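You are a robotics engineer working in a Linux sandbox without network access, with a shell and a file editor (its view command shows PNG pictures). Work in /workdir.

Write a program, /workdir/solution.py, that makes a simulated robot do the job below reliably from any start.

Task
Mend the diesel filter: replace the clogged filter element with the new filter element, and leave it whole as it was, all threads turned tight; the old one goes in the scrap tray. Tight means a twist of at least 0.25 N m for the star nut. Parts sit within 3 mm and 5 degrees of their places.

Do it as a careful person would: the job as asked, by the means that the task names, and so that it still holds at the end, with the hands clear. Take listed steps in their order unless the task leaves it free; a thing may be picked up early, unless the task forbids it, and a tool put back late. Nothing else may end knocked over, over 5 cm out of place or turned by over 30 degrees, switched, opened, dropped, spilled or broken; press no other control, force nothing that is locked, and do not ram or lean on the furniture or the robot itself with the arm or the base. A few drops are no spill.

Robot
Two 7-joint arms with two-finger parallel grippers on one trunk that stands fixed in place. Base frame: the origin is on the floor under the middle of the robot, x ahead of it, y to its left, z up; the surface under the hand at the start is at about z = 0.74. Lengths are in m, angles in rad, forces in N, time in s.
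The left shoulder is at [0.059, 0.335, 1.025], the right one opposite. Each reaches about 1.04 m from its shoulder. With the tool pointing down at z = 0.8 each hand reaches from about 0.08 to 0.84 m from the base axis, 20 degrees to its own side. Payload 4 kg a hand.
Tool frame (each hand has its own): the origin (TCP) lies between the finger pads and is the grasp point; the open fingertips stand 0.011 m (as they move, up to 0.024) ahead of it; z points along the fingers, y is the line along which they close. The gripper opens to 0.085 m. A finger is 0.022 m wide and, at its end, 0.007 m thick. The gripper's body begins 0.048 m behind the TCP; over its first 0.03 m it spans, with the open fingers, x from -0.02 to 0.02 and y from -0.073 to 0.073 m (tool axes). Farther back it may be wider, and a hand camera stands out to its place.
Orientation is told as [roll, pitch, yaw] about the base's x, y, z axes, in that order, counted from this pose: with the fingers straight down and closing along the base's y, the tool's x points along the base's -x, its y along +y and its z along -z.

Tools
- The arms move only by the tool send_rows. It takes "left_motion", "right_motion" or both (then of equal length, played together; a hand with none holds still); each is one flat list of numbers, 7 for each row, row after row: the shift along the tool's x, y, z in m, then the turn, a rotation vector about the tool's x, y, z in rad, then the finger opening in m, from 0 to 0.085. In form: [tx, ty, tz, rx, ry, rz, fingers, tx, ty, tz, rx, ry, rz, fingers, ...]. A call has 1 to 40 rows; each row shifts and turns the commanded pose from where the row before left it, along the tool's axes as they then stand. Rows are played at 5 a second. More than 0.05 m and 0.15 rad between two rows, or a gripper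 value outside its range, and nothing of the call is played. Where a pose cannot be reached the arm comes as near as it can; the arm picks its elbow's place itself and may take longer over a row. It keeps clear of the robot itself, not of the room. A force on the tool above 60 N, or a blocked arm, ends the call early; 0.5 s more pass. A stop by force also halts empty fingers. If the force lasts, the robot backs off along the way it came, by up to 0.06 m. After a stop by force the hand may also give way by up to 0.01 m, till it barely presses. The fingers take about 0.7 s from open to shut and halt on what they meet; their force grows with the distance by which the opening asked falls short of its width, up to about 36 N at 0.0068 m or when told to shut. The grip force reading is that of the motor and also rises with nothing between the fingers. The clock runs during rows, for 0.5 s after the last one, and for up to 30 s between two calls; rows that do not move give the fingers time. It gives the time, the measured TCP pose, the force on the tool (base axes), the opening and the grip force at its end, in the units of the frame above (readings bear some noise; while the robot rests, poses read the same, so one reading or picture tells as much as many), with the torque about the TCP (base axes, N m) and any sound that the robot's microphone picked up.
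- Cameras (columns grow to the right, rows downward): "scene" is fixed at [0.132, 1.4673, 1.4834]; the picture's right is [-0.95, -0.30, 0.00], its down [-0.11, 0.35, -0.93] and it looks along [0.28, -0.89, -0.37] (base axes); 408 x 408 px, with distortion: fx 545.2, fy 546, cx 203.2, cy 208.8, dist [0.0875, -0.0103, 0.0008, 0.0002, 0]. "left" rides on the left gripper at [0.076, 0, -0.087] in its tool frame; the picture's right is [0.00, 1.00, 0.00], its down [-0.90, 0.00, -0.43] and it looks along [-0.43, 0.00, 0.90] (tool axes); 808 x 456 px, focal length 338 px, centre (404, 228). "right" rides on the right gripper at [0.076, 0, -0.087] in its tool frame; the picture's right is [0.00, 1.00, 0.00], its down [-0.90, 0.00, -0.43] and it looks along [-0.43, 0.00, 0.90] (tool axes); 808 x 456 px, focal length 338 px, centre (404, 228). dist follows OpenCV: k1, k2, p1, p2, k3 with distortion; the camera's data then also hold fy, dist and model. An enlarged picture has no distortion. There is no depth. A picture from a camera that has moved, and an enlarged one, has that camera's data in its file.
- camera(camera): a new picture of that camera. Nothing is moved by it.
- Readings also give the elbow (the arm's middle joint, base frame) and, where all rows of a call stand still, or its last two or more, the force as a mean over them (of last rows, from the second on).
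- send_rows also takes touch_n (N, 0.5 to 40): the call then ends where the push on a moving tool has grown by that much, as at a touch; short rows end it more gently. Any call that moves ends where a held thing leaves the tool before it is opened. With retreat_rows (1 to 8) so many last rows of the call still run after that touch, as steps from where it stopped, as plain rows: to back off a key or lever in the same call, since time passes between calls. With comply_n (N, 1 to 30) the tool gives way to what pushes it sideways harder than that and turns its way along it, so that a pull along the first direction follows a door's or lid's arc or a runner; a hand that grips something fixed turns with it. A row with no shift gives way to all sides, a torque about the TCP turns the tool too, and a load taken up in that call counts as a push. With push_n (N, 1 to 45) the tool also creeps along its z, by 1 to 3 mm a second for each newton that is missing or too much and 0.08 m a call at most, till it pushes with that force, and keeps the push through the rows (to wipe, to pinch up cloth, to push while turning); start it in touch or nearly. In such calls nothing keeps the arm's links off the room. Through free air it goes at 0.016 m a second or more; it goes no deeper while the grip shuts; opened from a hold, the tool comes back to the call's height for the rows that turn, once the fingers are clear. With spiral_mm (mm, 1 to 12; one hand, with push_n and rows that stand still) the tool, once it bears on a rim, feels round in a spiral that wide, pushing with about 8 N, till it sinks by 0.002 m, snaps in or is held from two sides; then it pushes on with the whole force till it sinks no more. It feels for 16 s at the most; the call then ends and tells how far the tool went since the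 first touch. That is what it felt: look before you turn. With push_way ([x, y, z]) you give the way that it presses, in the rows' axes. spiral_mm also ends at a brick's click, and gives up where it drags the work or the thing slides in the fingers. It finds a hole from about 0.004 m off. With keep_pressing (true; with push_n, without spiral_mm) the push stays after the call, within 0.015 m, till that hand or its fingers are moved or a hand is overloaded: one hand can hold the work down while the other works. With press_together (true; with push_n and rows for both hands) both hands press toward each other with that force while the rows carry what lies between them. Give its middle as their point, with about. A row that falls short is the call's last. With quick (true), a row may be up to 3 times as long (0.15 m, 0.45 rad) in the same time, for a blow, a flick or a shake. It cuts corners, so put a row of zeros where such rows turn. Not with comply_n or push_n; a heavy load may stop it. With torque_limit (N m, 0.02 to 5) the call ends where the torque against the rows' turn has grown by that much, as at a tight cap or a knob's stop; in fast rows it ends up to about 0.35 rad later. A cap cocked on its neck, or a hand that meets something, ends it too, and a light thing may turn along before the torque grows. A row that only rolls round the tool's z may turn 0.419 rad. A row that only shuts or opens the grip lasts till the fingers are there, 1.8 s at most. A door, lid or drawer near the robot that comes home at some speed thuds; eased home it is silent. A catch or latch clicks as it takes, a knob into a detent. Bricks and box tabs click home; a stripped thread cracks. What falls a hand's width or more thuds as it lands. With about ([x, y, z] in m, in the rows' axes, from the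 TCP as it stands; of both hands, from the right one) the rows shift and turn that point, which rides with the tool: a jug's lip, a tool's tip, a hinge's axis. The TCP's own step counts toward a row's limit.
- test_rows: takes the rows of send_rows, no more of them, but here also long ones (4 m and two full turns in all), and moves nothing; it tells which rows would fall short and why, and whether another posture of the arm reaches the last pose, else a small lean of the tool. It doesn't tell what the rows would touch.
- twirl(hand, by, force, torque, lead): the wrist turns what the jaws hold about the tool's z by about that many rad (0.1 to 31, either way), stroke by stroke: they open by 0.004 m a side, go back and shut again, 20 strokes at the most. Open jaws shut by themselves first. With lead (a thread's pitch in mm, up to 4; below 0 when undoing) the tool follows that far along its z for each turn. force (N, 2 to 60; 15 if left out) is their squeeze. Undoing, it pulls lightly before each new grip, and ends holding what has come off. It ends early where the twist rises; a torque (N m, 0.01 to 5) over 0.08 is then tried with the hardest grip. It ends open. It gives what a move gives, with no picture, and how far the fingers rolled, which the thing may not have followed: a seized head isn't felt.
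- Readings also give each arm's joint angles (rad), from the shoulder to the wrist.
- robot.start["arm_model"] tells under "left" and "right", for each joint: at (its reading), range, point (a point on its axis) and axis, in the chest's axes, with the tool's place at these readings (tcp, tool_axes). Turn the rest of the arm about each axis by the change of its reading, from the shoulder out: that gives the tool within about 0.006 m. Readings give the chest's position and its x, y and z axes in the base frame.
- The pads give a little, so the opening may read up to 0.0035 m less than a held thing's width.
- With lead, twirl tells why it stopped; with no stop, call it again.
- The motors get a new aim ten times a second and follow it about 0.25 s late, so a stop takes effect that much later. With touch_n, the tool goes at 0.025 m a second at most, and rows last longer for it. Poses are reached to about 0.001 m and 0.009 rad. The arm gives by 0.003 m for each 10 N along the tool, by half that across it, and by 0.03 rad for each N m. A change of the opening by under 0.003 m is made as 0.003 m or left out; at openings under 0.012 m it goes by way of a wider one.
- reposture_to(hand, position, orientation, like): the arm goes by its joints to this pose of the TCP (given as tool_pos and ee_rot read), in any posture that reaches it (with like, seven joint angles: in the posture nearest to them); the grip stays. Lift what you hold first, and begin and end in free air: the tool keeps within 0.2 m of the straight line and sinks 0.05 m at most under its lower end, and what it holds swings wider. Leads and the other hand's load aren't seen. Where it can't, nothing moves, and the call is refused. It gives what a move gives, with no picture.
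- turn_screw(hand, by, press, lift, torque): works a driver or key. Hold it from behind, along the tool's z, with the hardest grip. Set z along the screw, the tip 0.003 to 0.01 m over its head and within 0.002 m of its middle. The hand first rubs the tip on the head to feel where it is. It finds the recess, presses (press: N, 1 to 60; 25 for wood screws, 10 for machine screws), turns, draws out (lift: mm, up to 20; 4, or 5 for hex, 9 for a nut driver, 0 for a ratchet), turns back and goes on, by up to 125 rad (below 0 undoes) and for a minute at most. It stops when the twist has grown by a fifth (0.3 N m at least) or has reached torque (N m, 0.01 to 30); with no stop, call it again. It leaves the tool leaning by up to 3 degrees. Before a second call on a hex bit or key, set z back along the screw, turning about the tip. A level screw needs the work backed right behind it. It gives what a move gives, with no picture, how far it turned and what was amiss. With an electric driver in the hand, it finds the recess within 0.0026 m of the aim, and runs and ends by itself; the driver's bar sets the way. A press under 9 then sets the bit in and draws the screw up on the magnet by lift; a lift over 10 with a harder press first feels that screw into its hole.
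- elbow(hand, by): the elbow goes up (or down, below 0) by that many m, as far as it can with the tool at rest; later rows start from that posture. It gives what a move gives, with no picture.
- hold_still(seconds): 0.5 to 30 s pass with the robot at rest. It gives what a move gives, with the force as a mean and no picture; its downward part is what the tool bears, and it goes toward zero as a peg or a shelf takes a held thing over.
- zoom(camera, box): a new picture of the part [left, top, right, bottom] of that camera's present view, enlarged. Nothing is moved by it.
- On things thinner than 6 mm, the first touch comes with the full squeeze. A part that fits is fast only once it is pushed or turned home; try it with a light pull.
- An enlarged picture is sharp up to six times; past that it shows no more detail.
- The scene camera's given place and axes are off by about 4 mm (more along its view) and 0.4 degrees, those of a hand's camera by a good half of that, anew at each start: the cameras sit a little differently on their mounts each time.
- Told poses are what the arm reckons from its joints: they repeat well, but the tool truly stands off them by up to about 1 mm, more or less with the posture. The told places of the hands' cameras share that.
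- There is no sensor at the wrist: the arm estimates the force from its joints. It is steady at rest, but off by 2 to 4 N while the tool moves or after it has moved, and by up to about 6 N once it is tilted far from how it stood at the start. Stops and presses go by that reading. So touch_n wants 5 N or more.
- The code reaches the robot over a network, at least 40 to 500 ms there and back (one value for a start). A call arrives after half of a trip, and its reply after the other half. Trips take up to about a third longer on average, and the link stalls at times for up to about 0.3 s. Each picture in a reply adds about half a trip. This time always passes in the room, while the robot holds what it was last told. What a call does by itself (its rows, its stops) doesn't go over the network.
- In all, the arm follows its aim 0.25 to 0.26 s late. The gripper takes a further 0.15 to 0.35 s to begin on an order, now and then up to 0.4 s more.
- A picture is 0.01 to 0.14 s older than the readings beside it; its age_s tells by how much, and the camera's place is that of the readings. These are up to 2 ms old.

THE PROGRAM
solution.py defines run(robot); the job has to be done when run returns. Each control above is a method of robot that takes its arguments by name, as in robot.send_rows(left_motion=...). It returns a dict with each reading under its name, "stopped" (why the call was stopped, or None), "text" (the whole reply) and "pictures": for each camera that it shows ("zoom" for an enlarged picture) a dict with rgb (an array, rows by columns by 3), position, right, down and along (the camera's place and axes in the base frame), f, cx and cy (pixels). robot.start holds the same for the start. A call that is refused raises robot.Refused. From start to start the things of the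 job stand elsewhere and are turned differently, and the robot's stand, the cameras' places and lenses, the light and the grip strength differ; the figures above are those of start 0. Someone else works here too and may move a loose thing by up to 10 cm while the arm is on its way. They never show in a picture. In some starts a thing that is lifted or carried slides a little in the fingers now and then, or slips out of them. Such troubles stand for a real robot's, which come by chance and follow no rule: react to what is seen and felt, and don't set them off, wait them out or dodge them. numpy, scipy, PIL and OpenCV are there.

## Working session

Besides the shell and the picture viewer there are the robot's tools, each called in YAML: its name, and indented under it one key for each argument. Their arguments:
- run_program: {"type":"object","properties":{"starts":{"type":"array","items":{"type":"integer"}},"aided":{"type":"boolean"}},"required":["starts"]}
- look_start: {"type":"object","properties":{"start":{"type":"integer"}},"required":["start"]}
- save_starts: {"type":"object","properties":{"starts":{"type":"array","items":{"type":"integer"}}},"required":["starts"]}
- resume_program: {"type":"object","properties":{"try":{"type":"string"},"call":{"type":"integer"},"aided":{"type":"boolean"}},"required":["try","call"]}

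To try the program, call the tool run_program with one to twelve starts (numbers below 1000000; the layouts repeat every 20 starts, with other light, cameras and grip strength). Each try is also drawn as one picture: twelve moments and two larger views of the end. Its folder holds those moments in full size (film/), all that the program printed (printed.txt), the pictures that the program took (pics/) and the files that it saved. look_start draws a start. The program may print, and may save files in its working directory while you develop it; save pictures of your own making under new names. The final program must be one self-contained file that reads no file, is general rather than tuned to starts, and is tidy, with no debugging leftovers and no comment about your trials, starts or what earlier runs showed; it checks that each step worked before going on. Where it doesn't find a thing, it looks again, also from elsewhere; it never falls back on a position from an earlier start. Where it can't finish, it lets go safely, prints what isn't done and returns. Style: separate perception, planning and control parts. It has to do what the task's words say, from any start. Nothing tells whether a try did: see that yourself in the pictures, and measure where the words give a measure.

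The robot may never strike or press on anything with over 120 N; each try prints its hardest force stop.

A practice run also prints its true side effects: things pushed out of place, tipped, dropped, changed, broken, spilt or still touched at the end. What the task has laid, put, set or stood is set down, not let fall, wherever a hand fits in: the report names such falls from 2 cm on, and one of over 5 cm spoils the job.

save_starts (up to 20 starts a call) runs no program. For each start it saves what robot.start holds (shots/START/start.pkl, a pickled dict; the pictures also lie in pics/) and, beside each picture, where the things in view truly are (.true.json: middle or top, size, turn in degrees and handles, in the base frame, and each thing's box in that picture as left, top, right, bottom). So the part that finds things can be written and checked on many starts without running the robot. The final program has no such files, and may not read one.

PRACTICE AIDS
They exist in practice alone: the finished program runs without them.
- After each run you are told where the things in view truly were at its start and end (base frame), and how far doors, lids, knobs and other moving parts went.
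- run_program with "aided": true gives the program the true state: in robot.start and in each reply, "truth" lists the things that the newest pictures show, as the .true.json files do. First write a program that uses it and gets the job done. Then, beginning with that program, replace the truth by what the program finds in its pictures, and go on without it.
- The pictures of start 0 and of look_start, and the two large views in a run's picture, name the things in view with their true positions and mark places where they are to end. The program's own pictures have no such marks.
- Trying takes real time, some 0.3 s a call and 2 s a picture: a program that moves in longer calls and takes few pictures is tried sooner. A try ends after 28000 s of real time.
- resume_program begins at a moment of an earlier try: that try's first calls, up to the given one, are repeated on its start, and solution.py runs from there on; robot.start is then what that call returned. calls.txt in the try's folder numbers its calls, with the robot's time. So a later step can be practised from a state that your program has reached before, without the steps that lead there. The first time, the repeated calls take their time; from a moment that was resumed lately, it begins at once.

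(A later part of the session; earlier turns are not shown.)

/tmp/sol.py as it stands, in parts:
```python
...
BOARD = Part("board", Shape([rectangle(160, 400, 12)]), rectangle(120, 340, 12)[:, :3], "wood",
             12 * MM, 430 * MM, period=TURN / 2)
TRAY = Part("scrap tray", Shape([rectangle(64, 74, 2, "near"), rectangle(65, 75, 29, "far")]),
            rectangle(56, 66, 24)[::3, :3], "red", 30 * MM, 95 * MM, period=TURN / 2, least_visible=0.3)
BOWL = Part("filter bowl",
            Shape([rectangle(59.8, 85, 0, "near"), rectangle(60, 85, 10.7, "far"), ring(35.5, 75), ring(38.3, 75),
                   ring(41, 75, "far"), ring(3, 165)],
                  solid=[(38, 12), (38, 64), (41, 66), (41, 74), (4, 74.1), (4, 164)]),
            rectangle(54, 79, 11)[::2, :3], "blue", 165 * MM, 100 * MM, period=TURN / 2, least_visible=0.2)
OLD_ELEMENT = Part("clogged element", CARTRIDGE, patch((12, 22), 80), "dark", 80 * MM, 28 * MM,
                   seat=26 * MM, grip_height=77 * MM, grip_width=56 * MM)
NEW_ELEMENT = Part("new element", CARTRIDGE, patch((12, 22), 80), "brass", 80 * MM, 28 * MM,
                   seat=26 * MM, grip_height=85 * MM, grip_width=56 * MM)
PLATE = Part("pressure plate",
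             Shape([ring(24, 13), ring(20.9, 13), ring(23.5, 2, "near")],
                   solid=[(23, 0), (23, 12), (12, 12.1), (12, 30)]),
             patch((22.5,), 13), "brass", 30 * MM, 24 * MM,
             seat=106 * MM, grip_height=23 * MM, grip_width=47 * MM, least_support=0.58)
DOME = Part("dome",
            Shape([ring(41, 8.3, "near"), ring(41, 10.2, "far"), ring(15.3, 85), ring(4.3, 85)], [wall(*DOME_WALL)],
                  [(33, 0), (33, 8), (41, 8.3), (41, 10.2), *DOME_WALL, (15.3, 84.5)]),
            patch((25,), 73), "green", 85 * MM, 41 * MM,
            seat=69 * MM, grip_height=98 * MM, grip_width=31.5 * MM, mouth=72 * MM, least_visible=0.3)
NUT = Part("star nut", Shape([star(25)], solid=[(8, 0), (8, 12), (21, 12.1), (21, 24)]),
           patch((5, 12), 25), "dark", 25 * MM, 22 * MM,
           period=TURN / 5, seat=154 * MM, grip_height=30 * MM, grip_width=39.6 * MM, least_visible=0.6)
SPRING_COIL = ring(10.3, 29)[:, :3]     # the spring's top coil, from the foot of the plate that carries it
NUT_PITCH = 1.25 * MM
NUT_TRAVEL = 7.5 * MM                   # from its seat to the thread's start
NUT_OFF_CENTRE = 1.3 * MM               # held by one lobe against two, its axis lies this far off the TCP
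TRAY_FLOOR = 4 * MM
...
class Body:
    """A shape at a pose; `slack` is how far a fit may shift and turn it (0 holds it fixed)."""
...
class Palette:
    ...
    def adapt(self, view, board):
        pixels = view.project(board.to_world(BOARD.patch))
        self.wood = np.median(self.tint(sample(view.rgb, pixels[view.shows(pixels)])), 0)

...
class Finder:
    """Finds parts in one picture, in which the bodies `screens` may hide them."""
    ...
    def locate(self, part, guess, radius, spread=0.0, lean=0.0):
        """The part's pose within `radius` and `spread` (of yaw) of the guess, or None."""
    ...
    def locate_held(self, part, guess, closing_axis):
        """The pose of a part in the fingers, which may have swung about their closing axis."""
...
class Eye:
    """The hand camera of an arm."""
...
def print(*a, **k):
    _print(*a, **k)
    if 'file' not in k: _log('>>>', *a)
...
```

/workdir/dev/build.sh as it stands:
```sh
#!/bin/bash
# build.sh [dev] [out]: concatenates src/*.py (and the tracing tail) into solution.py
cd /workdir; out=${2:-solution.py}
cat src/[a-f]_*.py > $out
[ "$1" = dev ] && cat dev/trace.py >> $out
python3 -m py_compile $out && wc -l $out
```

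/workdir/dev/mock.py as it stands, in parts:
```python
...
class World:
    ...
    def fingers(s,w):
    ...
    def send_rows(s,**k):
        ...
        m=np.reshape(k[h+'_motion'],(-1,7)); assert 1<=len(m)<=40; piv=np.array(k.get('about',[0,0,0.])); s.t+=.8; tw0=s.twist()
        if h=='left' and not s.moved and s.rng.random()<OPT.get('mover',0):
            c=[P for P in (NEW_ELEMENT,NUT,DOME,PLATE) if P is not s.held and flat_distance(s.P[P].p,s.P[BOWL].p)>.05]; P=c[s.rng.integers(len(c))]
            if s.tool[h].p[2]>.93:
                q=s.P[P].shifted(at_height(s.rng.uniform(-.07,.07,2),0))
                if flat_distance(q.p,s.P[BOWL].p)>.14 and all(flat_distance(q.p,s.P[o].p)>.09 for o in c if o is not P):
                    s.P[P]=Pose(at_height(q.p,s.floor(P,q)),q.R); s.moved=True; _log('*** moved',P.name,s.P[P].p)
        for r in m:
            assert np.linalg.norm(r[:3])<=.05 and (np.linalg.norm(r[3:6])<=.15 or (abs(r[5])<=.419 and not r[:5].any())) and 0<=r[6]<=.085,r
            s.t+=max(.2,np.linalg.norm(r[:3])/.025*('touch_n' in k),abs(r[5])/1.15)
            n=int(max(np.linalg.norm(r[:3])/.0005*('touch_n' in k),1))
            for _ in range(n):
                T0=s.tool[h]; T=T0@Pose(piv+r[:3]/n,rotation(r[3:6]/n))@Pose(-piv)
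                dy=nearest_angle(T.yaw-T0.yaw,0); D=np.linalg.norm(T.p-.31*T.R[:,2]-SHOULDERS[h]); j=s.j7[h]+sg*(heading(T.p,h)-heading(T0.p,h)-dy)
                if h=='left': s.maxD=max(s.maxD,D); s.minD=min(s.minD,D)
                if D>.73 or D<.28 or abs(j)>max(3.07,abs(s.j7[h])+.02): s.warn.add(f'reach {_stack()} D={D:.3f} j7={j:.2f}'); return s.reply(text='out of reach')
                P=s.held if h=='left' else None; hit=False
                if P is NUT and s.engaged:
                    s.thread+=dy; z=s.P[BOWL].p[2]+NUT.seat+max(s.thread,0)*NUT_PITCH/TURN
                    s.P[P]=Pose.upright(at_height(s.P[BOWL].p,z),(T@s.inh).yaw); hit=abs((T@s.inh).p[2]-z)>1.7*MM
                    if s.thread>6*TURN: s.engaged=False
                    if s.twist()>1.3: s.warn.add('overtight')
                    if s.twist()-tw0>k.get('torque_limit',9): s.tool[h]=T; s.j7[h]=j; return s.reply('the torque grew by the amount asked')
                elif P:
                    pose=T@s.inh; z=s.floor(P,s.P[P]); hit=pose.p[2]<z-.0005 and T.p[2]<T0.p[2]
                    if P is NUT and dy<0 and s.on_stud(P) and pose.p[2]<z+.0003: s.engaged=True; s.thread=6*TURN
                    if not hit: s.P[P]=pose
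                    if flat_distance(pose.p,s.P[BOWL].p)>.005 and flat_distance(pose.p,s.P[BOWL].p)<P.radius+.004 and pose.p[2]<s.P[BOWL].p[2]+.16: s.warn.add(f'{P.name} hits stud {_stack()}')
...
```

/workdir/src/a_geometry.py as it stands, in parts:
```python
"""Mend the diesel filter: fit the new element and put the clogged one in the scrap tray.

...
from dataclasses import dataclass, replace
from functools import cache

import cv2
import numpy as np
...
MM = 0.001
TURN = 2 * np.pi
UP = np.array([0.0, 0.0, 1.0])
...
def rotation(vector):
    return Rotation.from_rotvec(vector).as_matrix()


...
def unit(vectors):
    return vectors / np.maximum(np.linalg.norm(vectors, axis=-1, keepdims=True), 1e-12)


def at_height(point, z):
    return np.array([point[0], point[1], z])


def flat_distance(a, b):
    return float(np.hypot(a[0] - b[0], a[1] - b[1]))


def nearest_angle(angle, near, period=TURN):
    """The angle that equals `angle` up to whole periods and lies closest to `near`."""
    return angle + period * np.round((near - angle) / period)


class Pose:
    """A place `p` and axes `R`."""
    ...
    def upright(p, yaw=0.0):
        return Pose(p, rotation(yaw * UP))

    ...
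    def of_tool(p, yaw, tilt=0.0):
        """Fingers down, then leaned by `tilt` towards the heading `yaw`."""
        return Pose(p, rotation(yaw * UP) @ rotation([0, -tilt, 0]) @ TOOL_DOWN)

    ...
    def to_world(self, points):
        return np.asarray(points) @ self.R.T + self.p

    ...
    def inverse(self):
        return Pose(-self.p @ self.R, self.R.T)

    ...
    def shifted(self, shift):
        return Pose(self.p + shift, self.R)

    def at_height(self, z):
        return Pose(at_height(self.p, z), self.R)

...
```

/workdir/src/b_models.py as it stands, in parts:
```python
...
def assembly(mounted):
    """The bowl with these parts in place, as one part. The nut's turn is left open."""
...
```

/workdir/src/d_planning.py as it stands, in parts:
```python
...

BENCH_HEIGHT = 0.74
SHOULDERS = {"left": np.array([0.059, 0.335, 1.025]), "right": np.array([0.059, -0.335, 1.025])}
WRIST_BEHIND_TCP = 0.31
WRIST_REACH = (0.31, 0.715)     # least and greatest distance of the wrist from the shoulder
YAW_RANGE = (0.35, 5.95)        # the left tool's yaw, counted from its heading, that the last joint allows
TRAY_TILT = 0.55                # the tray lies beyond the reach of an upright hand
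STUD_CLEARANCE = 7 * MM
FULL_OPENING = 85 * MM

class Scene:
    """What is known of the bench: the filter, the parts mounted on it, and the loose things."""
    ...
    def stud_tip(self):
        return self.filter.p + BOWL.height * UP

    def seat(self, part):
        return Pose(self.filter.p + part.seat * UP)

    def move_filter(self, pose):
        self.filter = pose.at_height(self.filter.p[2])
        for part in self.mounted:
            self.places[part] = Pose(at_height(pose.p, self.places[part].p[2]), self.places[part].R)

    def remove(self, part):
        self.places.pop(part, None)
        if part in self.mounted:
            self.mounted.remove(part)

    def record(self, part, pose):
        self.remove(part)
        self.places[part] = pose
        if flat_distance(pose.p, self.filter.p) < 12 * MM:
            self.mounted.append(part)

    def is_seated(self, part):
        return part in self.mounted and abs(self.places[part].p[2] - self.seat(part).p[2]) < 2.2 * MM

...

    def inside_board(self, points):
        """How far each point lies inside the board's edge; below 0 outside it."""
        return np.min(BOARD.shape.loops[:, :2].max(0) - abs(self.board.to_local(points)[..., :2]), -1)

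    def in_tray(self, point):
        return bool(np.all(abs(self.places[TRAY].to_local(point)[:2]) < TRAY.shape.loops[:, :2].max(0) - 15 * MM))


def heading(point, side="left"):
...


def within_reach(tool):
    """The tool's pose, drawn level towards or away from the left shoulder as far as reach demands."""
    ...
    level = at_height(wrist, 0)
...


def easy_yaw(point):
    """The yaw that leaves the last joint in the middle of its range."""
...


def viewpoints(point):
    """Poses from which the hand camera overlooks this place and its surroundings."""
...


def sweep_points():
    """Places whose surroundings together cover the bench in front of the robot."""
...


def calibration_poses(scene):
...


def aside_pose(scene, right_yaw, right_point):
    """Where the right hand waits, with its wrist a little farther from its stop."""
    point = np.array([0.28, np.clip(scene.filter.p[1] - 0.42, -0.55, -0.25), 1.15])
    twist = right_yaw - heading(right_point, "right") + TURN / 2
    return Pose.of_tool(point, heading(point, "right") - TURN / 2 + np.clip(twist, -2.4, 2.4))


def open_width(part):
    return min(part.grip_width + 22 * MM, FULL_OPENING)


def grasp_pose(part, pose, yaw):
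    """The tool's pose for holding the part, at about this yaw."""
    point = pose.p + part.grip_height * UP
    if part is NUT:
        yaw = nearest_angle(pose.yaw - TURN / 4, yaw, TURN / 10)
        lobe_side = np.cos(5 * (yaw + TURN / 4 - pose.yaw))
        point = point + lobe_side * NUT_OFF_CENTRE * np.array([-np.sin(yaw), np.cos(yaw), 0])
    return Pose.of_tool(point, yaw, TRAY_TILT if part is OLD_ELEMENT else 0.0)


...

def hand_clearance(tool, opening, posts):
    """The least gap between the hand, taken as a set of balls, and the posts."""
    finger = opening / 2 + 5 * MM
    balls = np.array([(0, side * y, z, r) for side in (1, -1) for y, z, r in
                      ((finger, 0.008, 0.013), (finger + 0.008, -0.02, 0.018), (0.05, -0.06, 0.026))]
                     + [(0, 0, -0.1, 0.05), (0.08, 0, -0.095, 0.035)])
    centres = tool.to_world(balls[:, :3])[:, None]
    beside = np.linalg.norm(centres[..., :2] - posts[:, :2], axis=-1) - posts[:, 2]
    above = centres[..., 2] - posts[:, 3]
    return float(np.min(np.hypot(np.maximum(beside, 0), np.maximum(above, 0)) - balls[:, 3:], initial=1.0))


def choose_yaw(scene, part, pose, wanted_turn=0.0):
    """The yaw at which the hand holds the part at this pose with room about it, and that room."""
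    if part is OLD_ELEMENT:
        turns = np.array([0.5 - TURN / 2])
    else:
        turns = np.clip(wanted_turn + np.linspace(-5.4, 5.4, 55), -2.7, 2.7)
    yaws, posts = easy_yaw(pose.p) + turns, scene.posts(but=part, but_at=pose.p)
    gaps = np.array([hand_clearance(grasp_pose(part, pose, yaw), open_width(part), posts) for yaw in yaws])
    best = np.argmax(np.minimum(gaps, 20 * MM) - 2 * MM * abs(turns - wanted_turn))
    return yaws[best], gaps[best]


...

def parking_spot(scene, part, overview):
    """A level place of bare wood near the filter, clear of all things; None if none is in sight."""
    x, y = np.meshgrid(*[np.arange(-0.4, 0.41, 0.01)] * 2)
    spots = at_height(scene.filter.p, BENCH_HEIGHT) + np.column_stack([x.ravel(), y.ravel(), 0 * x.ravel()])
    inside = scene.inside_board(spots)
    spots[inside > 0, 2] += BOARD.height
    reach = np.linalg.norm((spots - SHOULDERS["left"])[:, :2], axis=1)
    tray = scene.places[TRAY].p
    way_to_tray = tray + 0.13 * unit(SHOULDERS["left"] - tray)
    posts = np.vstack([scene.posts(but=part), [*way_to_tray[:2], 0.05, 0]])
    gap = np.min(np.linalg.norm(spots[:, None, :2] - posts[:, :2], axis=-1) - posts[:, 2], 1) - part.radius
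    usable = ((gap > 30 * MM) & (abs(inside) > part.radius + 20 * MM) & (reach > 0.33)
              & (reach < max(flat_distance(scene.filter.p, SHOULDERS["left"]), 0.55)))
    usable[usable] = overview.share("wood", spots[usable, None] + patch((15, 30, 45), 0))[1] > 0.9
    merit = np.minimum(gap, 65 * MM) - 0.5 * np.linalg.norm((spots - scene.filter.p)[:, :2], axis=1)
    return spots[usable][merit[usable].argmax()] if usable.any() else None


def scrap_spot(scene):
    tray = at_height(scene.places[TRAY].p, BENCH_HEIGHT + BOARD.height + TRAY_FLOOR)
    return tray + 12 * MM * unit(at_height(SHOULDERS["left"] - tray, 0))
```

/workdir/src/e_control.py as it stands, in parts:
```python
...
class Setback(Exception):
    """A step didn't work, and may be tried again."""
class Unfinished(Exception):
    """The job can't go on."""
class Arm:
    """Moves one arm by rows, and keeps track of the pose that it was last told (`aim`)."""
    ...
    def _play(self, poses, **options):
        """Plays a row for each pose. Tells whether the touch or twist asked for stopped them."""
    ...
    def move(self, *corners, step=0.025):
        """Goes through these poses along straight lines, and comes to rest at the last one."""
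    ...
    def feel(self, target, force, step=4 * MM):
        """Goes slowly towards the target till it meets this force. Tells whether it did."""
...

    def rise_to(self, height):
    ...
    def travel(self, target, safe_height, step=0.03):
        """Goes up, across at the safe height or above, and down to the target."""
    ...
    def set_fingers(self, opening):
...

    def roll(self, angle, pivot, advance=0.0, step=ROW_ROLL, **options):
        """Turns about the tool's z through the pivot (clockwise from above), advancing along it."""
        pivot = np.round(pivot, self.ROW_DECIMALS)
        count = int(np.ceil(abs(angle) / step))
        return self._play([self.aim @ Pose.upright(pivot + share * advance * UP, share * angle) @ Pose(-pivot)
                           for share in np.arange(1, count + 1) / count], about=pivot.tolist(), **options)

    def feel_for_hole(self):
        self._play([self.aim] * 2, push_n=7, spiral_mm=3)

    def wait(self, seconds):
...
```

```bash
cd /workdir; python3 - <<'EOF'
import re
p='src/d_planning.py'; s=open(p).read()
s=s.replace('''YAW_RANGE = (0.35, 5.95)        # the left tool's yaw, counted from its heading, that the last joint allows
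TRAY_TILT = 0.55                # the tray lies beyond the reach of an upright hand
STUD_CLEARANCE = 7 * MM
''','''WRIST_TURN = 2.8                # how far the last joint may be wound from its middle
GRASP_TURN = 2.48               # the same for a grasp, which may yet be turned to fit the nut's lobes
TRAY_TILT, TRAY_TURN = 0.55, -2.64      # the tray lies beyond the reach of an upright hand
STUD_CLEARANCE = 10 * MM
''')
a=s.index('def grasp_pose'); b=s.index('def hand_clearance')
s=s[:a]+'''def tool_over(part, point, turn):
    """The tool at this point as it is held for the part, with the wrist turned so."""
    return Pose.of_tool(point, easy_yaw(point) + turn, TRAY_TILT if part is OLD_ELEMENT else 0.0)


def off_centre(part, pose, yaw):
    """How far along its y a tool at this yaw has the part's axis from the TCP."""
    return -NUT_OFF_CENTRE * np.cos(5 * (yaw + TURN / 4 - pose.yaw)) if part is NUT else 0.0


def grasp_pose(part, pose, turn):
    """The tool's pose for holding the part, with the wrist turned about so."""
    tool = tool_over(part, pose.p + part.grip_height * UP, turn)
    if part is NUT:
        tool = Pose.of_tool(tool.p, nearest_angle(pose.yaw - TURN / 4, tool.yaw, TURN / 10))
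    return tool.shifted(-off_centre(part, pose, tool.yaw) * tool.R[:, 1])


def pose_in_hand(part, pose, tool):
    """Where the part comes to lie in the tool's frame when the pads close on it."""
    local = tool.inverse() @ pose
    axes = rotation(np.cross(local.R[:, 2], unit(local.R[:, 2] * [1, 0, 1]))) @ local.R
    return Pose([local.p[0], off_centre(part, pose, tool.yaw), local.p[2]], axes)


'''+s[b:]
a=s.index('def choose_yaw'); b=s.index('def parking_spot')
s=s[:a]+'''def choose_turn(scene, part, pose, wanted):
    """The wrist's turn at which the hand holds the part at this pose with room about it, and that room."""
    turns = np.clip(wanted + np.linspace(-5, 5, 51), -GRASP_TURN, GRASP_TURN)
    if part is OLD_ELEMENT:
        turns = np.array([TRAY_TURN])
    posts = scene.posts(but=part, but_at=pose.p)
    gaps = np.array([hand_clearance(grasp_pose(part, pose, turn), open_width(part), posts) for turn in turns])
    best = np.argmax(np.minimum(gaps, 20 * MM) - 2 * MM * abs(turns - wanted))
    return turns[best], gaps[best]


def carrying_pose(part, in_hand, foot, turn):
    """The tool's pose that has the held part stand upright with its foot at this point."""
    axes = tool_over(part, foot, turn).R
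    axis = axes @ in_hand.R[:, 2]
    axes = rotation(unit(np.cross(axis, UP)) * np.arccos(np.clip(axis[2], -1, 1))) @ axes
    return Pose(foot - axes @ in_hand.p, axes)


def stud_view(scene, part, turn, holding):
    """The tool's pose for a look at the stud, from where the part will be brought to it."""
    tool = tool_over(part, scene.stud_tip + (STUD_CLEARANCE + part.grip_height) * UP, turn)
    return within_reach(tool.shifted(-45 * MM * holding * tool.R[:, 0]))


'''+s[b:]
open(p,'w').write(s)

p='src/e_control.py'; s=open(p).read()
a=s.index('    def roll('); b=s.index('    def feel_for_hole')
s=s[:a]+'''    def roll(self, angle, pivot, advance=0.0, press=0.0, step=ROW_ROLL, **options):
        """Turns about the tool's z through the pivot (clockwise from above), advancing along it.
        For the time of the turn, the tool aims deeper by `press`."""
        pivot = np.round(pivot, self.ROW_DECIMALS)
        count = max(int(np.ceil(abs(angle) / step)), 1)
        stages = [(share, press) for share in np.arange(0 if press else 1, count + 1) / count] + [(1, 0)] * bool(press)
        return self._play([self.aim @ Pose.upright(pivot + (share * advance + depth) * UP, share * angle) @ Pose(-pivot)
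                           for share, depth in stages], about=pivot.tolist(), **options)

'''+s[b:]
open(p,'w').write(s)
EOF
cat > src/f_job.py <<'EOF'
# ======================================================================================
# The job
# ======================================================================================

ATTEMPTS = 6
HOVER = 60 * MM
CARRY_STEP = 0.045      # per row
TOUCH = 6.0             # N
NUT_PRESS = 2 * MM      # bearing down on the nut keeps the filter from turning with it
WANTED_TWIST = 0.45     # N m; tight is 0.25, and the reading is coarse
LEAST_TWIST = 0.33
CLOCKWISE, ANTICLOCKWISE = 1, -1


class Mender:
    """Takes the filter apart, changes its element and puts it together, checking each step."""

    def __init__(self, robot):
        self.arm, self.spare_arm = Arm(robot, "left"), Arm(robot, "right")
        self.eye = Eye(robot, self.arm)
        self.scene = None
        self.held, self.in_hand = None, None

    def steps(self):
        return [("find the filter, the new element and the tray", self.survey),
                ("take off the star nut", lambda: self.take_off(NUT)),
                ("take off the dome", lambda: self.take_off(DOME)),
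                ("take off the pressure plate with its spring", lambda: self.take_off(PLATE)),
                ("put the clogged element in the scrap tray", self.scrap),
                ("fit the new element", lambda: self.put_on(NEW_ELEMENT)),
                ("fit the pressure plate with its spring", lambda: self.put_on(PLATE)),
                ("fit the dome", lambda: self.put_on(DOME)),
                ("screw the star nut tight", self.fasten),
                ("check that the clogged element is still in the tray", self.scrap)]

    def attempt(self, step):
        """Does a step, and begins it anew after a setback."""
        for _ in range(ATTEMPTS):
            try:
                return step()
            except Setback as setback:
                reason = setback
                print(f"Trying again: {reason}.")
                self.regroup()
        raise Unfinished(reason)

    def regroup(self):
        """Gets the hand clear after a setback. A loose part that is still held stays in it."""
        part, tool = self.held, self.arm.pose
        if self.carries():
            self.arm.rise_to(min(tool.p[2] + 0.2, self.safe_height))
            return
        self.held = None
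        self.arm.set_fingers(FULL_OPENING)
        self.arm.wait(1.0)
        self.arm.rise_to(min(tool.p[2] + 0.08, self.safe_height))
        if part is not None:
            self.search(part, (tool @ self.in_hand).p)

    def withdraw(self):
        """Sets down what is held, if that can be done, and takes the hand up and away."""
        try:
            if self.carries():
                self.attempt(self.park)
        finally:
            if self.carries():
                self.arm.feel(self.arm.aim.shifted(-0.25 * UP), TOUCH)
            self.held = None
            self.arm.set_fingers(FULL_OPENING)
            self.arm.rise_to(0.98)
            self.arm.move(within_reach(self.arm.aim.at_height(1.1)))

    # ---- Looking ---------------------------------------------------------------------

    def look(self, part, close_on=None):
        """A Finder for a new picture in which to seek the part, enlarged round a pose if given."""
        screens = self.scene.screens(but=part) if self.scene else []
        if self.held not in (None, part):
            screens.append(Body(self.held.shape, self.arm.pose @ self.in_hand))
        return self.eye.look(screens, close_on and Body(part.shape, close_on))

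    def glance(self, part, radius=12 * MM):
        """Seeks the part close to its known pose and records it. Gives its pose, or None."""
        known = self.scene.places[part]
        pose = self.look(part, known).locate(part, known, radius, TURN)
        if pose is not None:
            self.scene.record(part, pose)
        return pose

    def detect(self, finder, part, near, radius):
        """The part's pose anywhere in the picture that it can stand: on the stud, board or bench."""
        levels = [BENCH_HEIGHT, BENCH_HEIGHT + BOARD.height]
        found = [finder.locate(part, Pose(at_height(near, z)), radius, TURN) for z in levels]
        found = [pose for pose in found if pose is not None and self.scene.has_room(part, pose)]
        if part.seat and flat_distance(near, self.scene.filter.p) < radius:
            for lift in np.arange(0, BOWL.height - part.seat, 7.5 * MM):
                pose = finder.locate(part, self.scene.seat(part).shifted(lift * UP), 4 * MM, TURN)
                if pose is not None and flat_distance(pose.p, self.scene.filter.p) < 4 * MM:
                    found.append(pose)
        return finder.best(part, found)

    def tour(self, near):
        """Takes the camera to one viewpoint after another: round this place, then over the bench."""
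        for point in ([] if near is None else [near]) + sweep_points():
            for tool in viewpoints(point):
                if self.held is not None:
                    tool = within_reach(Pose(tool.p, rotation((tool.yaw - self.arm.aim.yaw) * UP) @ self.arm.aim.R))
                self.arm.travel(tool, self.safe_height)
                yield point

    def search(self, part, near):
        """Looks for a part from elsewhere, and records it."""
        for point in self.tour(near):
            pose = self.detect(self.look(part), part, point, 0.25)
            if pose is not None:
                return self.scene.record(part, pose)
        raise Unfinished(f"the {part.name} was not found standing upright")

    def sight(self, part):
        """Updates a part's pose: from where the hand is if it can, else from elsewhere."""
        if self.glance(part) is not None:
            return
        if part in self.scene.mounted:
            self.sight_filter()
        near = self.scene.places[part].p
        pose = self.detect(self.look(part), part, near, 0.14)
        if pose is None:
            return self.search(part, near)
        self.scene.record(part, pose)

    def glance_at_filter(self, radius):
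        known = self.scene.filter
        return self.look(BOWL, known).locate(assembly(self.scene.mounted), known, radius, 0.3)

    def sight_filter(self):
        """Updates the filter's pose. Tells whether it still stood about where it was."""
        whole, known = assembly(self.scene.mounted), self.scene.filter
        pose = self.glance_at_filter(12 * MM) or self.look(BOWL).locate(whole, known, 0.14, TURN)
        self.scene.move_filter(pose or self.search_filter(whole, known.p))
        return pose is not None and flat_distance(pose.p, known.p) < 12 * MM

    def search_filter(self, whole, near):
        for point in self.tour(near):
            pose = self.look(BOWL).locate(whole, Pose(at_height(point, BOARD_TOP)), 0.3, TURN)
            if pose is not None:
                return pose
        raise Unfinished("the filter was not found")

    def sight_held(self):
        """Measures how the held part lies in the fingers."""
        tool = self.arm.pose
        guess = tool @ self.in_hand
        finder = self.eye.look(close_on=Body(self.held.shape, guess))
        pose = finder.locate_held(self.held, guess, tool.R[:, 1])
        if pose is not None:
            self.in_hand = tool.inverse() @ pose
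        elif not self.grips(self.held):
            raise Setback(f"the {self.held.name} is no longer in the fingers")

    def survey(self):
        first = Finder(self.eye.first, self.eye.palette)
        if self.scene is None:
            whole = assembly([OLD_ELEMENT, PLATE, DOME, NUT])
            pose = first.locate(whole, Pose(at_height(sweep_points()[0], BOARD_TOP)), 0.45, TURN)
            self.scene = Scene((pose or self.search_filter(whole, None)).at_height(BOARD_TOP))
            self.spare_arm.move(aside_pose(self.scene, self.spare_arm.turn))
        scene = self.scene
        self.calibrate()
        self.find_board(first)
        for part in (NEW_ELEMENT, TRAY):
            first.screens = scene.screens(but=part)
            pose = self.detect(first, part, scene.filter.p, 0.42)
            if pose is None:
                self.search(part, scene.filter.p)
            else:
                scene.record(part, pose)

    def calibrate(self):
        scene, sightings = self.scene, []
        for tool in calibration_poses(scene):
            self.arm.travel(tool, self.safe_height)
            finder = self.look(BOWL, scene.filter)
            pose = finder.locate(assembly(scene.mounted), scene.filter, 25 * MM, 0.1)
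            if pose is None:
                self.sight_filter()
                raise Setback("the filter wasn't where it was seen")
            sightings.append((finder, pose))
        scene.move_filter(self.eye.calibrate(sightings, scene.mounted, BOARD_TOP))

    def find_board(self, first):
        guess = self.scene.filter.at_height(BENCH_HEIGHT)
        for finder in chain([first], self.overviews()):
            self.scene.board = finder.locate(BOARD, guess, 0.18, 0.08)
            if self.scene.board is not None:
                return self.eye.palette.adapt(finder.view, self.scene.board)
        raise Unfinished("the board under the filter was not found")

    def overviews(self):
        """New pictures of the filter's surroundings, for as long as more are asked for."""
        return (self.look(BOARD) for _ in self.tour(self.scene.filter.p))

    # ---- Picking up and setting down -------------------------------------------------

    @property
    def safe_height(self):
        """The height of the TCP at which the hand and its load pass over the filter."""
        if self.held is None:
            return 0.97
        return self.scene.stud_tip[2] + STUD_CLEARANCE - (self.arm.aim.R @ self.in_hand.p)[2]

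    @property
    def foot(self):
        return self.arm.pose.to_world(self.in_hand.p)

    def grips(self, part):
        return self.arm.opening == 0 and abs(self.arm.width - part.grip_width) < 4 * MM

    def carries(self):
        return self.held is not None and self.grips(self.held) and self.held not in self.scene.mounted

    def hover_over(self, part, wanted_turn):
        """Brings the open hand above the part, following it if it was moved. Gives the wrist's turn."""
        for _ in range(ATTEMPTS):
            expected = self.scene.places[part]
            turn, gap = choose_turn(self.scene, part, expected, wanted_turn)
            self.arm.travel(within_reach(grasp_pose(part, expected, turn).at_height(0.975)), self.safe_height)
            self.arm.set_fingers(open_width(part))
            self.sight(part)
            if np.linalg.norm(self.scene.places[part].p - expected.p) < 12 * MM and self.arm.aim.p[2] < 0.98:
                if gap < 0:
                    raise Unfinished(f"the hand has no room round the {part.name}")
                return turn
        raise Setback(f"the hand didn't get above the {part.name}")

    def lower_to(self, target, allowance, force=TOUCH, step=4 * MM):
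        """Lowers the tool gently to this pose. Tells whether it got to within the allowance."""
        for _ in range(4):
            before = self.arm.pose.p[2]
            touched = self.arm.feel(target, force, step)
            reached = self.arm.pose.p[2]
            if not touched or reached < target.p[2] + allowance:
                return True
            if before - reached < 1.5 * MM:
                break
        return False

    def grasp(self, part, wanted_turn):
        """Lowers the open fingers round the part, centres them by a last look and shuts them."""
        turn = self.hover_over(part, wanted_turn)
        tool = grasp_pose(part, self.scene.places[part], turn)
        self.arm.move(tool.at_height(np.clip(tool.p[2] + 30 * MM, 0.86, self.arm.aim.p[2])))
        if not self.lower_to(tool, 3 * MM):
            raise Setback(f"the fingers met something on the way to the {part.name}")
        pose = self.glance(part, 8 * MM)
        if pose is None:
            raise Setback(f"the {part.name} isn't between the fingers")
        self.arm.move(grasp_pose(part, pose, self.arm.turn))
        self.shut_on(part)
        self.held, self.in_hand = part, pose_in_hand(part, pose, self.arm.pose)

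    def shut_on(self, part):
        self.arm.set_fingers(0.0)
        if not self.grips(part):
            raise Setback(f"the fingers didn't get hold of the {part.name}")

    def pick(self, part, wanted_turn):
        """Takes the part from wherever it is, and lifts it clear."""
        if self.held is part:
            return
        if part is NUT and part in self.scene.mounted:
            self.unscrew()
        else:
            self.grasp(part, wanted_turn)
        on_stud = part in self.scene.mounted
        self.scene.remove(part)
        if on_stud:
            self.draw_off_stud()
        else:
            self.arm.move(self.arm.aim.shifted(20 * MM * UP), step=0.01)
        if not self.grips(part):
            raise Setback(f"the {part.name} didn't come up with the hand")

    def draw_off_stud(self):
        clear = self.arm.aim.at_height(self.safe_height)
        for _ in range(3):
            if not self.arm.feel(clear, 2 * TOUCH, step=5 * MM):
                return
        self.scene.record(self.held, self.arm.pose @ self.in_hand)
        raise Setback(f"the {self.held.name} stuck on the stud")

    def release(self):
        self.arm.set_fingers(open_width(self.held))
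        self.held = None

    def carry(self, foot, turn):
        """Brings the held part, upright, to where its foot is at this point."""
        self.arm.travel(carrying_pose(self.held, self.in_hand, foot, turn), self.safe_height, CARRY_STEP)

    def set_down(self, spot, turn):
        """From just above the spot, stands the held part on it. Tells whether the way was free."""
        part = self.held
        self.sight_held()
        self.carry(at_height(spot, self.foot[2]), turn)
        if not self.lower_to(carrying_pose(part, self.in_hand, spot - 15 * MM * UP, turn), 21 * MM):
            return False
        self.scene.record(part, Pose.upright(self.foot, (self.arm.pose @ self.in_hand).yaw))
        self.release()
        self.arm.move(self.arm.aim.shifted(-HOVER * self.arm.aim.R[:, 2]), step=0.02)
        return True

    def free_spot(self, part):
        for overview in self.overviews():
            spot = parking_spot(self.scene, part, overview)
            if spot is not None:
                return spot
        raise Unfinished(f"no free place was seen for the {part.name}")

    def park(self, spot=None):
        """Stands the held part on this spot, or on one that it looks for."""
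        part = self.held
        if part is None:
            return
        spot = self.free_spot(part) if spot is None else spot
        turn, _ = choose_turn(self.scene, part, Pose(spot), self.arm.turn)
        self.carry(spot + 25 * MM * UP, turn)
        if not self.set_down(spot, turn):
            self.scene.taken_spots.append(spot)
            raise Setback(f"something was in the way of the {part.name}")
        self.sight(part)

    def take_off(self, part):
        if part in self.scene.mounted or self.held is part:
            spot = self.free_spot(part)
            self.pick(part, choose_turn(self.scene, part, Pose(spot), 0.0)[0])
            self.park(spot)

    def scrap(self):
        """Stands the clogged element in the tray, unless it is seen there."""
        scene = self.scene
        if self.held is None:
            self.arm.travel(next(viewpoints(scene.places[TRAY].p)), self.safe_height)
            self.sight(TRAY)
            if OLD_ELEMENT not in scene.mounted and self.is_scrapped():
                return
        self.pick(OLD_ELEMENT, TRAY_TURN)
        for _ in range(3):
            self.carry(scrap_spot(scene) + 45 * MM * UP, TRAY_TURN)
            self.sight(TRAY)
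            if flat_distance(scrap_spot(scene), self.foot) < 15 * MM:
                break
        else:
            raise Setback("the clogged element didn't get above the tray")
        if not self.set_down(scrap_spot(scene), TRAY_TURN):
            raise Setback("something was in the way over the tray")
        if not self.is_scrapped():
            raise Setback("the clogged element isn't in the tray")

    def is_scrapped(self):
        self.sight(OLD_ELEMENT)
        return self.scene.in_tray(self.scene.places[OLD_ELEMENT].p)

    # ---- Putting parts on the stud ---------------------------------------------------

    def sight_stud(self, part, turn):
        """Measures where the stud is, with the hand turned as it will be for this part."""
        for _ in range(ATTEMPTS):
            self.arm.travel(stud_view(self.scene, part, turn, self.held is not None), self.safe_height)
            if self.sight_filter():
                return
        raise Setback("the filter wasn't found at rest")

    def start_on_stud(self, part, wanted_turn):
        """Fetches the part and lowers it until the stud's tip has entered its hole."""
        turn = wanted_turn
        if self.held is not part:
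            turn, _ = choose_turn(self.scene, part, self.scene.places[part], wanted_turn)
        for trial in range(4):
            self.sight_stud(part, turn)
            self.pick(part, turn)
            if self.enter_stud(part, turn, groping=trial > 0) and (trial or self.glance_at_filter(6 * MM)):
                return
            self.arm.rise_to(self.safe_height)
        raise Setback(f"the {part.name} didn't go on the stud")

    def enter_stud(self, part, turn, groping):
        tip = self.scene.stud_tip
        self.carry(tip + STUD_CLEARANCE * UP, turn)
        self.sight_held()
        self.carry(tip + 5 * MM * UP, turn)
        entered = tip - (part.mouth + (1.7 * MM if part is NUT else 6 * MM)) * UP
        target = carrying_pose(part, self.in_hand, entered - 6 * MM * UP, turn)
        if self.lower_to(target, 6 * MM, TOUCH - 1, step=4 * MM if part.mouth else 2 * MM):
            return True
        if groping:
            self.arm.feel_for_hole()
        return self.foot[2] < entered[2]

    def put_on(self, part):
        scene = self.scene
        if not scene.is_seated(part):
            self.start_on_stud(part, 0.0)
            seated = self.arm.pose.p[2] - self.foot[2] + scene.seat(part).p[2]
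            palm_over_stud = scene.stud_tip[2] - 45 * MM
            if not self.lower_to(self.arm.aim.at_height(max(seated - 5 * MM, palm_over_stud)), 10 * MM):
                raise Setback(f"the {part.name} stuck on the stud")
            scene.record(part, scene.seat(part))
            self.release()
            self.arm.move(self.arm.aim.at_height(0.97), step=0.02)
            self.sight(part)
        if not scene.is_seated(part):
            raise Setback(f"the {part.name} isn't down on its seat")
        if part is PLATE:
            self.check_spring()

    def check_spring(self):
        pose = self.scene.places[PLATE]
        seen, brass = self.look(PLATE, pose).share("brass", pose.to_world(SPRING_COIL))
        if brass > 0.8 * seen > 0:
            raise Unfinished("the spring isn't on the pressure plate")

    # ---- The star nut ----------------------------------------------------------------

    @property
    def nut_height(self):
        """How far above its seat the nut was last seen."""
        return self.scene.places[NUT].p[2] - self.scene.seat(NUT).p[2]

    @property
    def nut_axis(self):
        return self.in_hand.p * [1, 1, 0]

    def grip_nut(self, way):
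        """Grips the nut on the stud, with the wrist wound back for a stroke that way."""
        if self.held is not NUT:
            return self.grasp(NUT, way * GRASP_TURN)
        self.arm.set_fingers(open_width(NUT))
        self.arm.roll(-way * NUT.period * ((WRIST_TURN - way * self.arm.turn) // NUT.period), self.nut_axis)
        pose = self.glance(NUT, 8 * MM)
        if pose is None or flat_distance(pose.p, self.foot) > 5 * MM:
            raise Setback("the star nut isn't between the fingers")
        if abs(self.arm.aim.p[2] - pose.p[2] - NUT.grip_height) > 2 * MM:
            self.arm.move(self.arm.aim.at_height(pose.p[2] + NUT.grip_height))
        self.shut_on(NUT)
        self.in_hand.p[2] = self.arm.pose.p[2] - pose.p[2]

    def stroke_left(self, way):
        return min(way * self.arm.turn + WRIST_TURN - 0.15, 4 * NUT.period)

    def turn_nut(self, angle, press=NUT_PRESS, **options):
        """Turns the held nut along its thread, clockwise above 0. Tells whether its twist rose."""
        return self.arm.roll(angle, self.nut_axis, NUT_PITCH * angle / TURN, press, **options)

    def thread_holds(self):
        """Pulls lightly at the held nut. Tells whether it stayed on the stud."""
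        at_rest = self.arm.aim
        holds = self.arm.feel(at_rest.shifted(7 * MM * UP), TOUCH - 1, step=1.5 * MM)
        if holds:
            self.arm.move(at_rest)
        return holds

    def unscrew(self):
        """Turns the nut until it comes off with a light pull, and ends holding it."""
        for _ in range(14):
            self.grip_nut(ANTICLOCKWISE)
            self.turn_nut(-self.stroke_left(ANTICLOCKWISE))
            if self.nut_height > NUT_TRAVEL - 2 * MM and not self.thread_holds():
                return
        raise Unfinished("the star nut didn't come off")

    def fasten(self):
        scene = self.scene
        if NUT not in scene.mounted:
            self.start_on_stud(NUT, GRASP_TURN)
            scene.record(NUT, self.arm.pose @ self.in_hand)
            self.turn_nut(self.stroke_left(CLOCKWISE))
            if not self.thread_holds():
                scene.remove(NUT)
                raise Setback("the star nut didn't catch its thread")
        if not any(self.screw_stroke() for _ in range(16)):
            raise Unfinished("the star nut didn't get tight")
        self.release()
        self.arm.move(self.arm.aim.shifted(45 * MM * UP), step=0.015)
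        self.sight(NUT)
        if not scene.is_seated(NUT):
            raise Unfinished("the star nut is tight before it is down on the dome")

    def screw_stroke(self):
        """One clockwise stroke of the wrist, slow near the seat. Tells whether it left the nut tight."""
        self.grip_nut(CLOCKWISE)
        pace = dict(step=0.135, torque_limit=0.35) if self.nut_height < 2.2 * MM else dict(torque_limit=0.5)
        while self.stroke_left(CLOCKWISE) > 0.1 and self.turn_nut(self.stroke_left(CLOCKWISE), **pace):
            if self.tighten():
                return True
        return False

    def tighten(self):
        """Turns on in small steps while the twist rises. Tells whether the nut is tight."""
        self.arm.move(self.arm.aim.at_height(self.arm.aim.p[2] - NUT_PRESS))
        twists = [0.0]
        while len(twists) < 9 and not (len(twists) > 4 and max(twists[-3:]) < 0.2):
            self.turn_nut(0.04, press=0.0)
            twists.append(self.arm.twist)
            if min(twists[-2:]) > WANTED_TWIST:
                return True
        self.arm.move(self.arm.aim.shifted(NUT_PRESS * UP))
        return np.mean(twists[-3:]) > LEAST_TWIST


def run(robot):
    mender = Mender(robot)
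    steps = mender.steps()
    try:
        while steps:
            mender.attempt(steps[0][1])
            steps.pop(0)
        print("The filter is mended.")
    except (Unfinished, Setback, robot.Refused) as problem:
        print(f"Stopped: {problem}. Not done: {'; '.join(name for name, _ in steps)}.")
    try:
        mender.withdraw()
    except (Unfinished, Setback, robot.Refused) as problem:
        print(f"The hand may not be clear: {problem}.")
EOF
python3 - <<'EOF'
p='/workdir/src/a_geometry.py'; s=open(p).read()
s=s.replace("from functools import cache\n","from functools import cache\nfrom itertools import chain\n")
open(p,'w').write(s)
p='/workdir/src/d_planning.py'; s=open(p).read()
s=s.replace("BENCH_HEIGHT = 0.74\n","BENCH_HEIGHT = 0.74\nBOARD_TOP = BENCH_HEIGHT + BOARD.height\n")
s=s.replace("BENCH_HEIGHT + BOARD.height + TRAY_FLOOR","BOARD_TOP + TRAY_FLOOR")
s=s.replace('''    def inside_board(self''','''    def has_room(self, part, pose):
        """Whether the part could be at this pose, or would reach into something else."""
        posts = self.posts(but=part)
        gaps = np.linalg.norm(posts[:, :2] - pose.p[:2], axis=1) - posts[:, 2]
        return part is TRAY or bool(np.all((gaps > 0) | (posts[:, 3] < pose.p[2] + 40 * MM)))

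    def inside_board(self''')
a=s.index('def aside_pose'); b=s.index('def open_width')
s=s[:a]+'''def aside_pose(scene, right_turn):
    """Where the right hand waits, with its wrist a little farther from its stop."""
    point = np.array([0.28, np.clip(scene.filter.p[1] - 0.42, -0.55, -0.25), 1.15])
    return Pose.of_tool(point, heading(point, "right") - TURN / 2 + np.clip(right_turn, -2.4, 2.4))


'''+s[b:]
open(p,'w').write(s)
p='/workdir/src/f_job.py'; s=open(p).read()
s=s.replace("[BENCH_HEIGHT, BENCH_HEIGHT + BOARD.height]","[BENCH_HEIGHT, BOARD_TOP]")
open(p,'w').write(s)
p='/workdir/dev/mock.py'; s=open(p).read()
s=s.replace("abs(r[5])<=.419 and not r[:5].any())","abs(r[5])<=.419 and not r[3:5].any() and np.linalg.norm(r[:3])<.0003)")
s=s.replace("hit=abs((T@s.inh).p[2]-z)>1.7*MM","hit=abs((T@s.inh).p[2]-z)>1.7*MM")
open(p,'w').write(s)
EOF
time python3 dev/mock.py 0 1 2 3
```

```text
0 The filter is mended.
   ok=True twist=0.50 sim=538 calls=[251, 66] cpu=5 D=0.376..0.721
1 The filter is mended.
   ok=True twist=0.61 sim=544 calls=[253, 67] cpu=5 D=0.387..0.718
2 The filter is mended.
   ok=True twist=0.50 sim=542 calls=[253, 69] cpu=5 D=0.393..0.719
3 The filter is mended.
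   ok=True twist=0.50 sim=539 calls=[253, 69] cpu=5 D=0.391..0.718
real	0m22.212s
user	0m18.097s
sys	0m2.104s
```

```bash
cd /workdir; (python3 dev/mock.py 4 5 6 7 8 9 10 11 > /tmp/a.txt &  sleep 2; python3 dev/mock.py 12 13 14 15 16 17 18 19 > /tmp/b.txt; wait); cat /tmp/a.txt /tmp/b.txt | paste - - | cut -c1-200; awk '/^[0-9]+ t[0-9]+/{split($2,a,"/"); t=substr(a[1],2); split($3,b,"/"); k=b[1]"/"b[2]"/"b[3]; if(k!=p){print t, k; p=k}}' /tmp/m/0/log.txt | awk '{printf "%s:%s  ", $1,$2}' | fold -w 220
```

```text
4 Trying again: a pose was out of reach.	Trying again: a pose was out of reach.
Trying again: a pose was out of reach.	Trying again: a pose was out of reach.
Trying again: a pose was out of reach.	Trying again: a pose was out of reach.
Stopped: a pose was out of reach. Not done: fit the new element; fit the pressure plate with its spring; fit the dome; screw the star nut tight; check that the clogged element is still in the tray.	  
5 The filter is mended.	   ok=True twist=0.50 sim=541 calls=[252, 68] cpu=7 D=0.396..0.718
6 The filter is mended.	   ok=True twist=0.50 sim=543 calls=[252, 68] cpu=7 D=0.386..0.718
7 Trying again: a pose was out of reach.	Trying again: a pose was out of reach.
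Trying again: a pose was out of reach.	Trying again: a pose was out of reach.
Trying again: a pose was out of reach.	Trying again: a pose was out of reach.
Stopped: a pose was out of reach. Not done: fit the new element; fit the pressure plate with its spring; fit the dome; screw the star nut tight; check that the clogged element is still in the tray.	  
8 The filter is mended.	   ok=True twist=0.50 sim=544 calls=[255, 70] cpu=6 D=0.364..0.715
9 The filter is mended.	   ok=True twist=0.50 sim=526 calls=[246, 68] cpu=5 D=0.418..0.721
10 The filter is mended.	   ok=True twist=0.50 sim=546 calls=[257, 69] cpu=5 D=0.464..0.721
11 Trying again: a pose was out of reach.	Trying again: a pose was out of reach.
Trying again: a pose was out of reach.	Trying again: a pose was out of reach.
Trying again: a pose was out of reach.	Trying again: a pose was out of reach.
Stopped: a pose was out of reach. Not done: fit the new element; fit the pressure plate with its spring; fit the dome; screw the star nut tight; check that the clogged element is still in the tray.	  
12 Trying again: a pose was out of reach.	Trying again: a pose was out of reach.
Trying again: a pose was out of reach.	Trying again: a pose was out of reach.
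Trying again: a pose was out of reach.	Trying again: a pose was out of reach.
Stopped: a pose was out of reach. Not done: fit the new element; fit the pressure plate with its spring; fit the dome; screw the star nut tight; check that the clogged element is still in the tray.	  
13 Trying again: a pose was out of reach.	Trying again: a pose was out of reach.
Trying again: a pose was out of reach.	Trying again: a pose was out of reach.
Trying again: a pose was out of reach.	Trying again: a pose was out of reach.
Stopped: a pose was out of reach. Not done: fit the new element; fit the pressure plate with its spring; fit the dome; screw the star nut tight; check that the clogged element is still in the tray.	  
14 Trying again: a pose was out of reach.	Trying again: a pose was out of reach.
Trying again: a pose was out of reach.	Trying again: a pose was out of reach.
Trying again: a pose was out of reach.	Trying again: a pose was out of reach.
Stopped: a pose was out of reach. Not done: fit the new element; fit the pressure plate with its spring; fit the dome; screw the star nut tight; check that the clogged element is still in the tray.	  
15 The filter is mended.	   ok=True twist=0.50 sim=542 calls=[252, 68] cpu=5 D=0.407..0.718
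16 Trying again: a pose was out of reach.	Trying again: a pose was out of reach.
Trying again: a pose was out of reach.	Trying again: a pose was out of reach.
Trying again: a pose was out of reach.	Trying again: a pose was out of reach.
Stopped: a pose was out of reach. Not done: fit the new element; fit the pressure plate with its spring; fit the dome; screw the star nut tight; check that the clogged element is still in the tray.	  
17 The filter is mended.	   ok=True twist=0.50 sim=548 calls=[257, 69] cpu=5 D=0.363..0.715
18 The filter is mended.	   ok=True twist=0.50 sim=546 calls=[258, 70] cpu=5 D=0.408..0.721
19 The filter is mended.	   ok=True twist=0.50 sim=544 calls=[254, 68] cpu=5 D=0.387..0.718
3:survey/move/  11:survey/calibrate/travel  25:take_off/free_spot/tour  29:take_off/pick/unscrew  155:take_off/pick/draw_off_stud  158:take_off/park/carry  160:take_off/park/set_down  171:take_off/free_spot/tour  173:tak
e_off/pick/grasp  188:take_off/pick/draw_off_stud  191:take_off/park/carry  192:take_off/park/set_down  202:take_off/free_spot/tour  204:take_off/pick/grasp  217:take_off/pick/draw_off_stud  220:take_off/park/carry  222:
take_off/park/set_down  233:scrap/travel/move  238:scrap/pick/grasp  255:scrap/pick/draw_off_stud  258:scrap/carry/travel  260:scrap/set_down/carry  263:scrap/set_down/lower_to  265:scrap/set_down/release  267:scrap/set_
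down/move  274:put_on/start_on_stud/sight_stud  276:put_on/start_on_stud/pick  289:put_on/start_on_stud/enter_stud  300:put_on/lower_to/feel  302:put_on/release/set_fingers  304:put_on/move/  306:put_on/start_on_stud/sig
ht_stud  309:put_on/start_on_stud/pick  327:put_on/start_on_stud/enter_stud  335:put_on/lower_to/feel  337:put_on/release/set_fingers  339:put_on/move/  341:put_on/start_on_stud/sight_stud  344:put_on/start_on_stud/pick 
 358:put_on/start_on_stud/enter_stud  367:put_on/lower_to/feel  369:put_on/release/set_fingers  371:put_on/move/  376:fasten/start_on_stud/sight_stud  379:fasten/start_on_stud/pick  396:fasten/start_on_stud/enter_stud  4
02:fasten/start_on_stud/rise_to  403:fasten/start_on_stud/sight_stud  404:fasten/start_on_stud/enter_stud  414:fasten/turn_nut/roll  415:fasten/thread_holds/feel  416:fasten/thread_holds/move  418:fasten/screw_stroke/gri
p_nut  431:fasten/screw_stroke/turn_nut  433:fasten/screw_stroke/grip_nut  446:fasten/screw_stroke/turn_nut  448:fasten/screw_stroke/grip_nut  461:fasten/screw_stroke/turn_nut  463:fasten/screw_stroke/grip_nut  476:faste
n/screw_stroke/turn_nut  478:fasten/screw_stroke/grip_nut  491:fasten/screw_stroke/turn_nut  493:fasten/screw_stroke/grip_nut  509:fasten/screw_stroke/turn_nut  511:fasten/screw_stroke/grip_nut  525:fasten/screw_stroke/t
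urn_nut  526:fasten/screw_stroke/tighten  530:fasten/release/set_fingers  532:fasten/move/  535:scrap/travel/move  537:withdraw/set_fingers/  538:withdraw/move/  
```

```bash
cd /workdir; grep -B3 -m1 "out of reach" /tmp/m/4/log.txt | cut -c1-200; grep -h warn /tmp/a.txt | head -2; grep reach /tmp/a.txt | grep ok= | cut -c1-250; grep -h "visible" /tmp/m/0/log.txt | sort | uniq -c | sort -rn | head -20; grep -A8 "fasten/start_on_stud/enter_stud/lower_to" /tmp/m/0/log.txt | head -12 | cut -c1-200
```

```text
123 t269/5 scrap/set_down/move 4  p 0.5960 -0.2281 0.8844 r -0.000 -0.550 -0.288 F 0.1 0.3 0.6 Mz 0.19 w 0.078 j7 2.632
124 zoom #34 scrap/is_scrapped/sight/glance/look/look
      locate clogged element 0.0s 0.6265 -0.2361 0.7557 yaw -16.5 lean 0.0 moved 0.3 0.6 -0.1 m 1.00 
125 t272/5 put_on/start_on_stud/sight_stud/travel/move 30  p 0.6014 -0.1879 0.9768 r -0.000 -0.462 0.181 F 0.1 0.3 0.6 Mz 0.19 w 0.078 j7 2.205 out of reach
   ok=False twist=-53.17 sim=288 calls=[139, 34] cpu=5 D=0.475..0.730 reach put_on/start_on_stud/sight_stud/travel/move D=0.730 j7=2.10
   ok=False twist=-53.17 sim=285 calls=[134, 32] cpu=4 D=0.442..0.731 reach put_on/start_on_stud/sight_stud/travel/move D=0.731 j7=1.21
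   ok=False twist=-53.17 sim=285 calls=[134, 32] cpu=5 D=0.459..0.735 reach put_on/start_on_stud/sight_stud/travel/move D=0.735 j7=1.56
     11       (visible star nut 0.64 )
      2       (visible star nut 0.65 )
      2       (visible star nut 0.63 )
      2       (visible new element 0.49 )
      2       (visible filter bowl 0.2 )
      2       (visible clogged element 0.49 )
194 t399/5 fasten/start_on_stud/enter_stud/lower_to/feel 7 {'touch_n': 5.0} p 0.5827 0.0688 0.9467 r 0.000 -0.000 -1.129 F 0.0 0.0 0.0 Mz 0.31 w 0.0396 j7 -2.574 the force on the tool changed by as mu
195 t400/5 fasten/start_on_stud/enter_stud/lower_to/feel 4 {'touch_n': 5.0} p 0.5827 0.0688 0.9467 r 0.000 -0.000 -1.129 F 0.0 0.0 0.0 Mz -0.05 w 0.0396 j7 -2.574 the force on the tool changed by as m
196 t402/5 fasten/start_on_stud/rise_to/move 2  p 0.5827 0.0688 0.9571 r 0.000 -0.000 -1.129 F 0.0 0.0 0.0 Mz 0.15 w 0.0396 j7 -2.574
197 t403/5 fasten/start_on_stud/sight_stud/travel/move 3  p 0.6028 0.0295 0.9570 r 0.000 -0.000 -1.129 F 0.0 0.0 0.0 Mz 0.05 w 0.0396 j7 -2.616
198 zoom #55 fasten/start_on_stud/sight_stud/sight_filter/glance_at_filter/look/look
      locate filter bowl 0.0s 0.5853 0.0698 0.7527 yaw -0.0 lean 0.0 moved 1.9 -0.4 0.7 m 0.95 
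199 t404/5 fasten/start_on_stud/enter_stud/carry/travel/move 2  p 0.5846 0.0683 0.9571 r 0.000 -0.000 -1.128 F 0.0 0.0 0.0 Mz 0.11 w 0.0396 j7 -2.574
200 zoom #56 fasten/start_on_stud/enter_stud/sight_held/look
      (visible star nut 0.64 )
      (visible star nut 0.64 )
--
202 t408/5 fasten/start_on_stud/enter_stud/lower_to/feel 7 {'touch_n': 5.0} p 0.5838 0.0681 0.9429 r 0.000 -0.000 -1.128 F 0.0 0.0 0.0 Mz -0.05 w 0.0396 j7 -2.575 the force on the tool changed by as m
```

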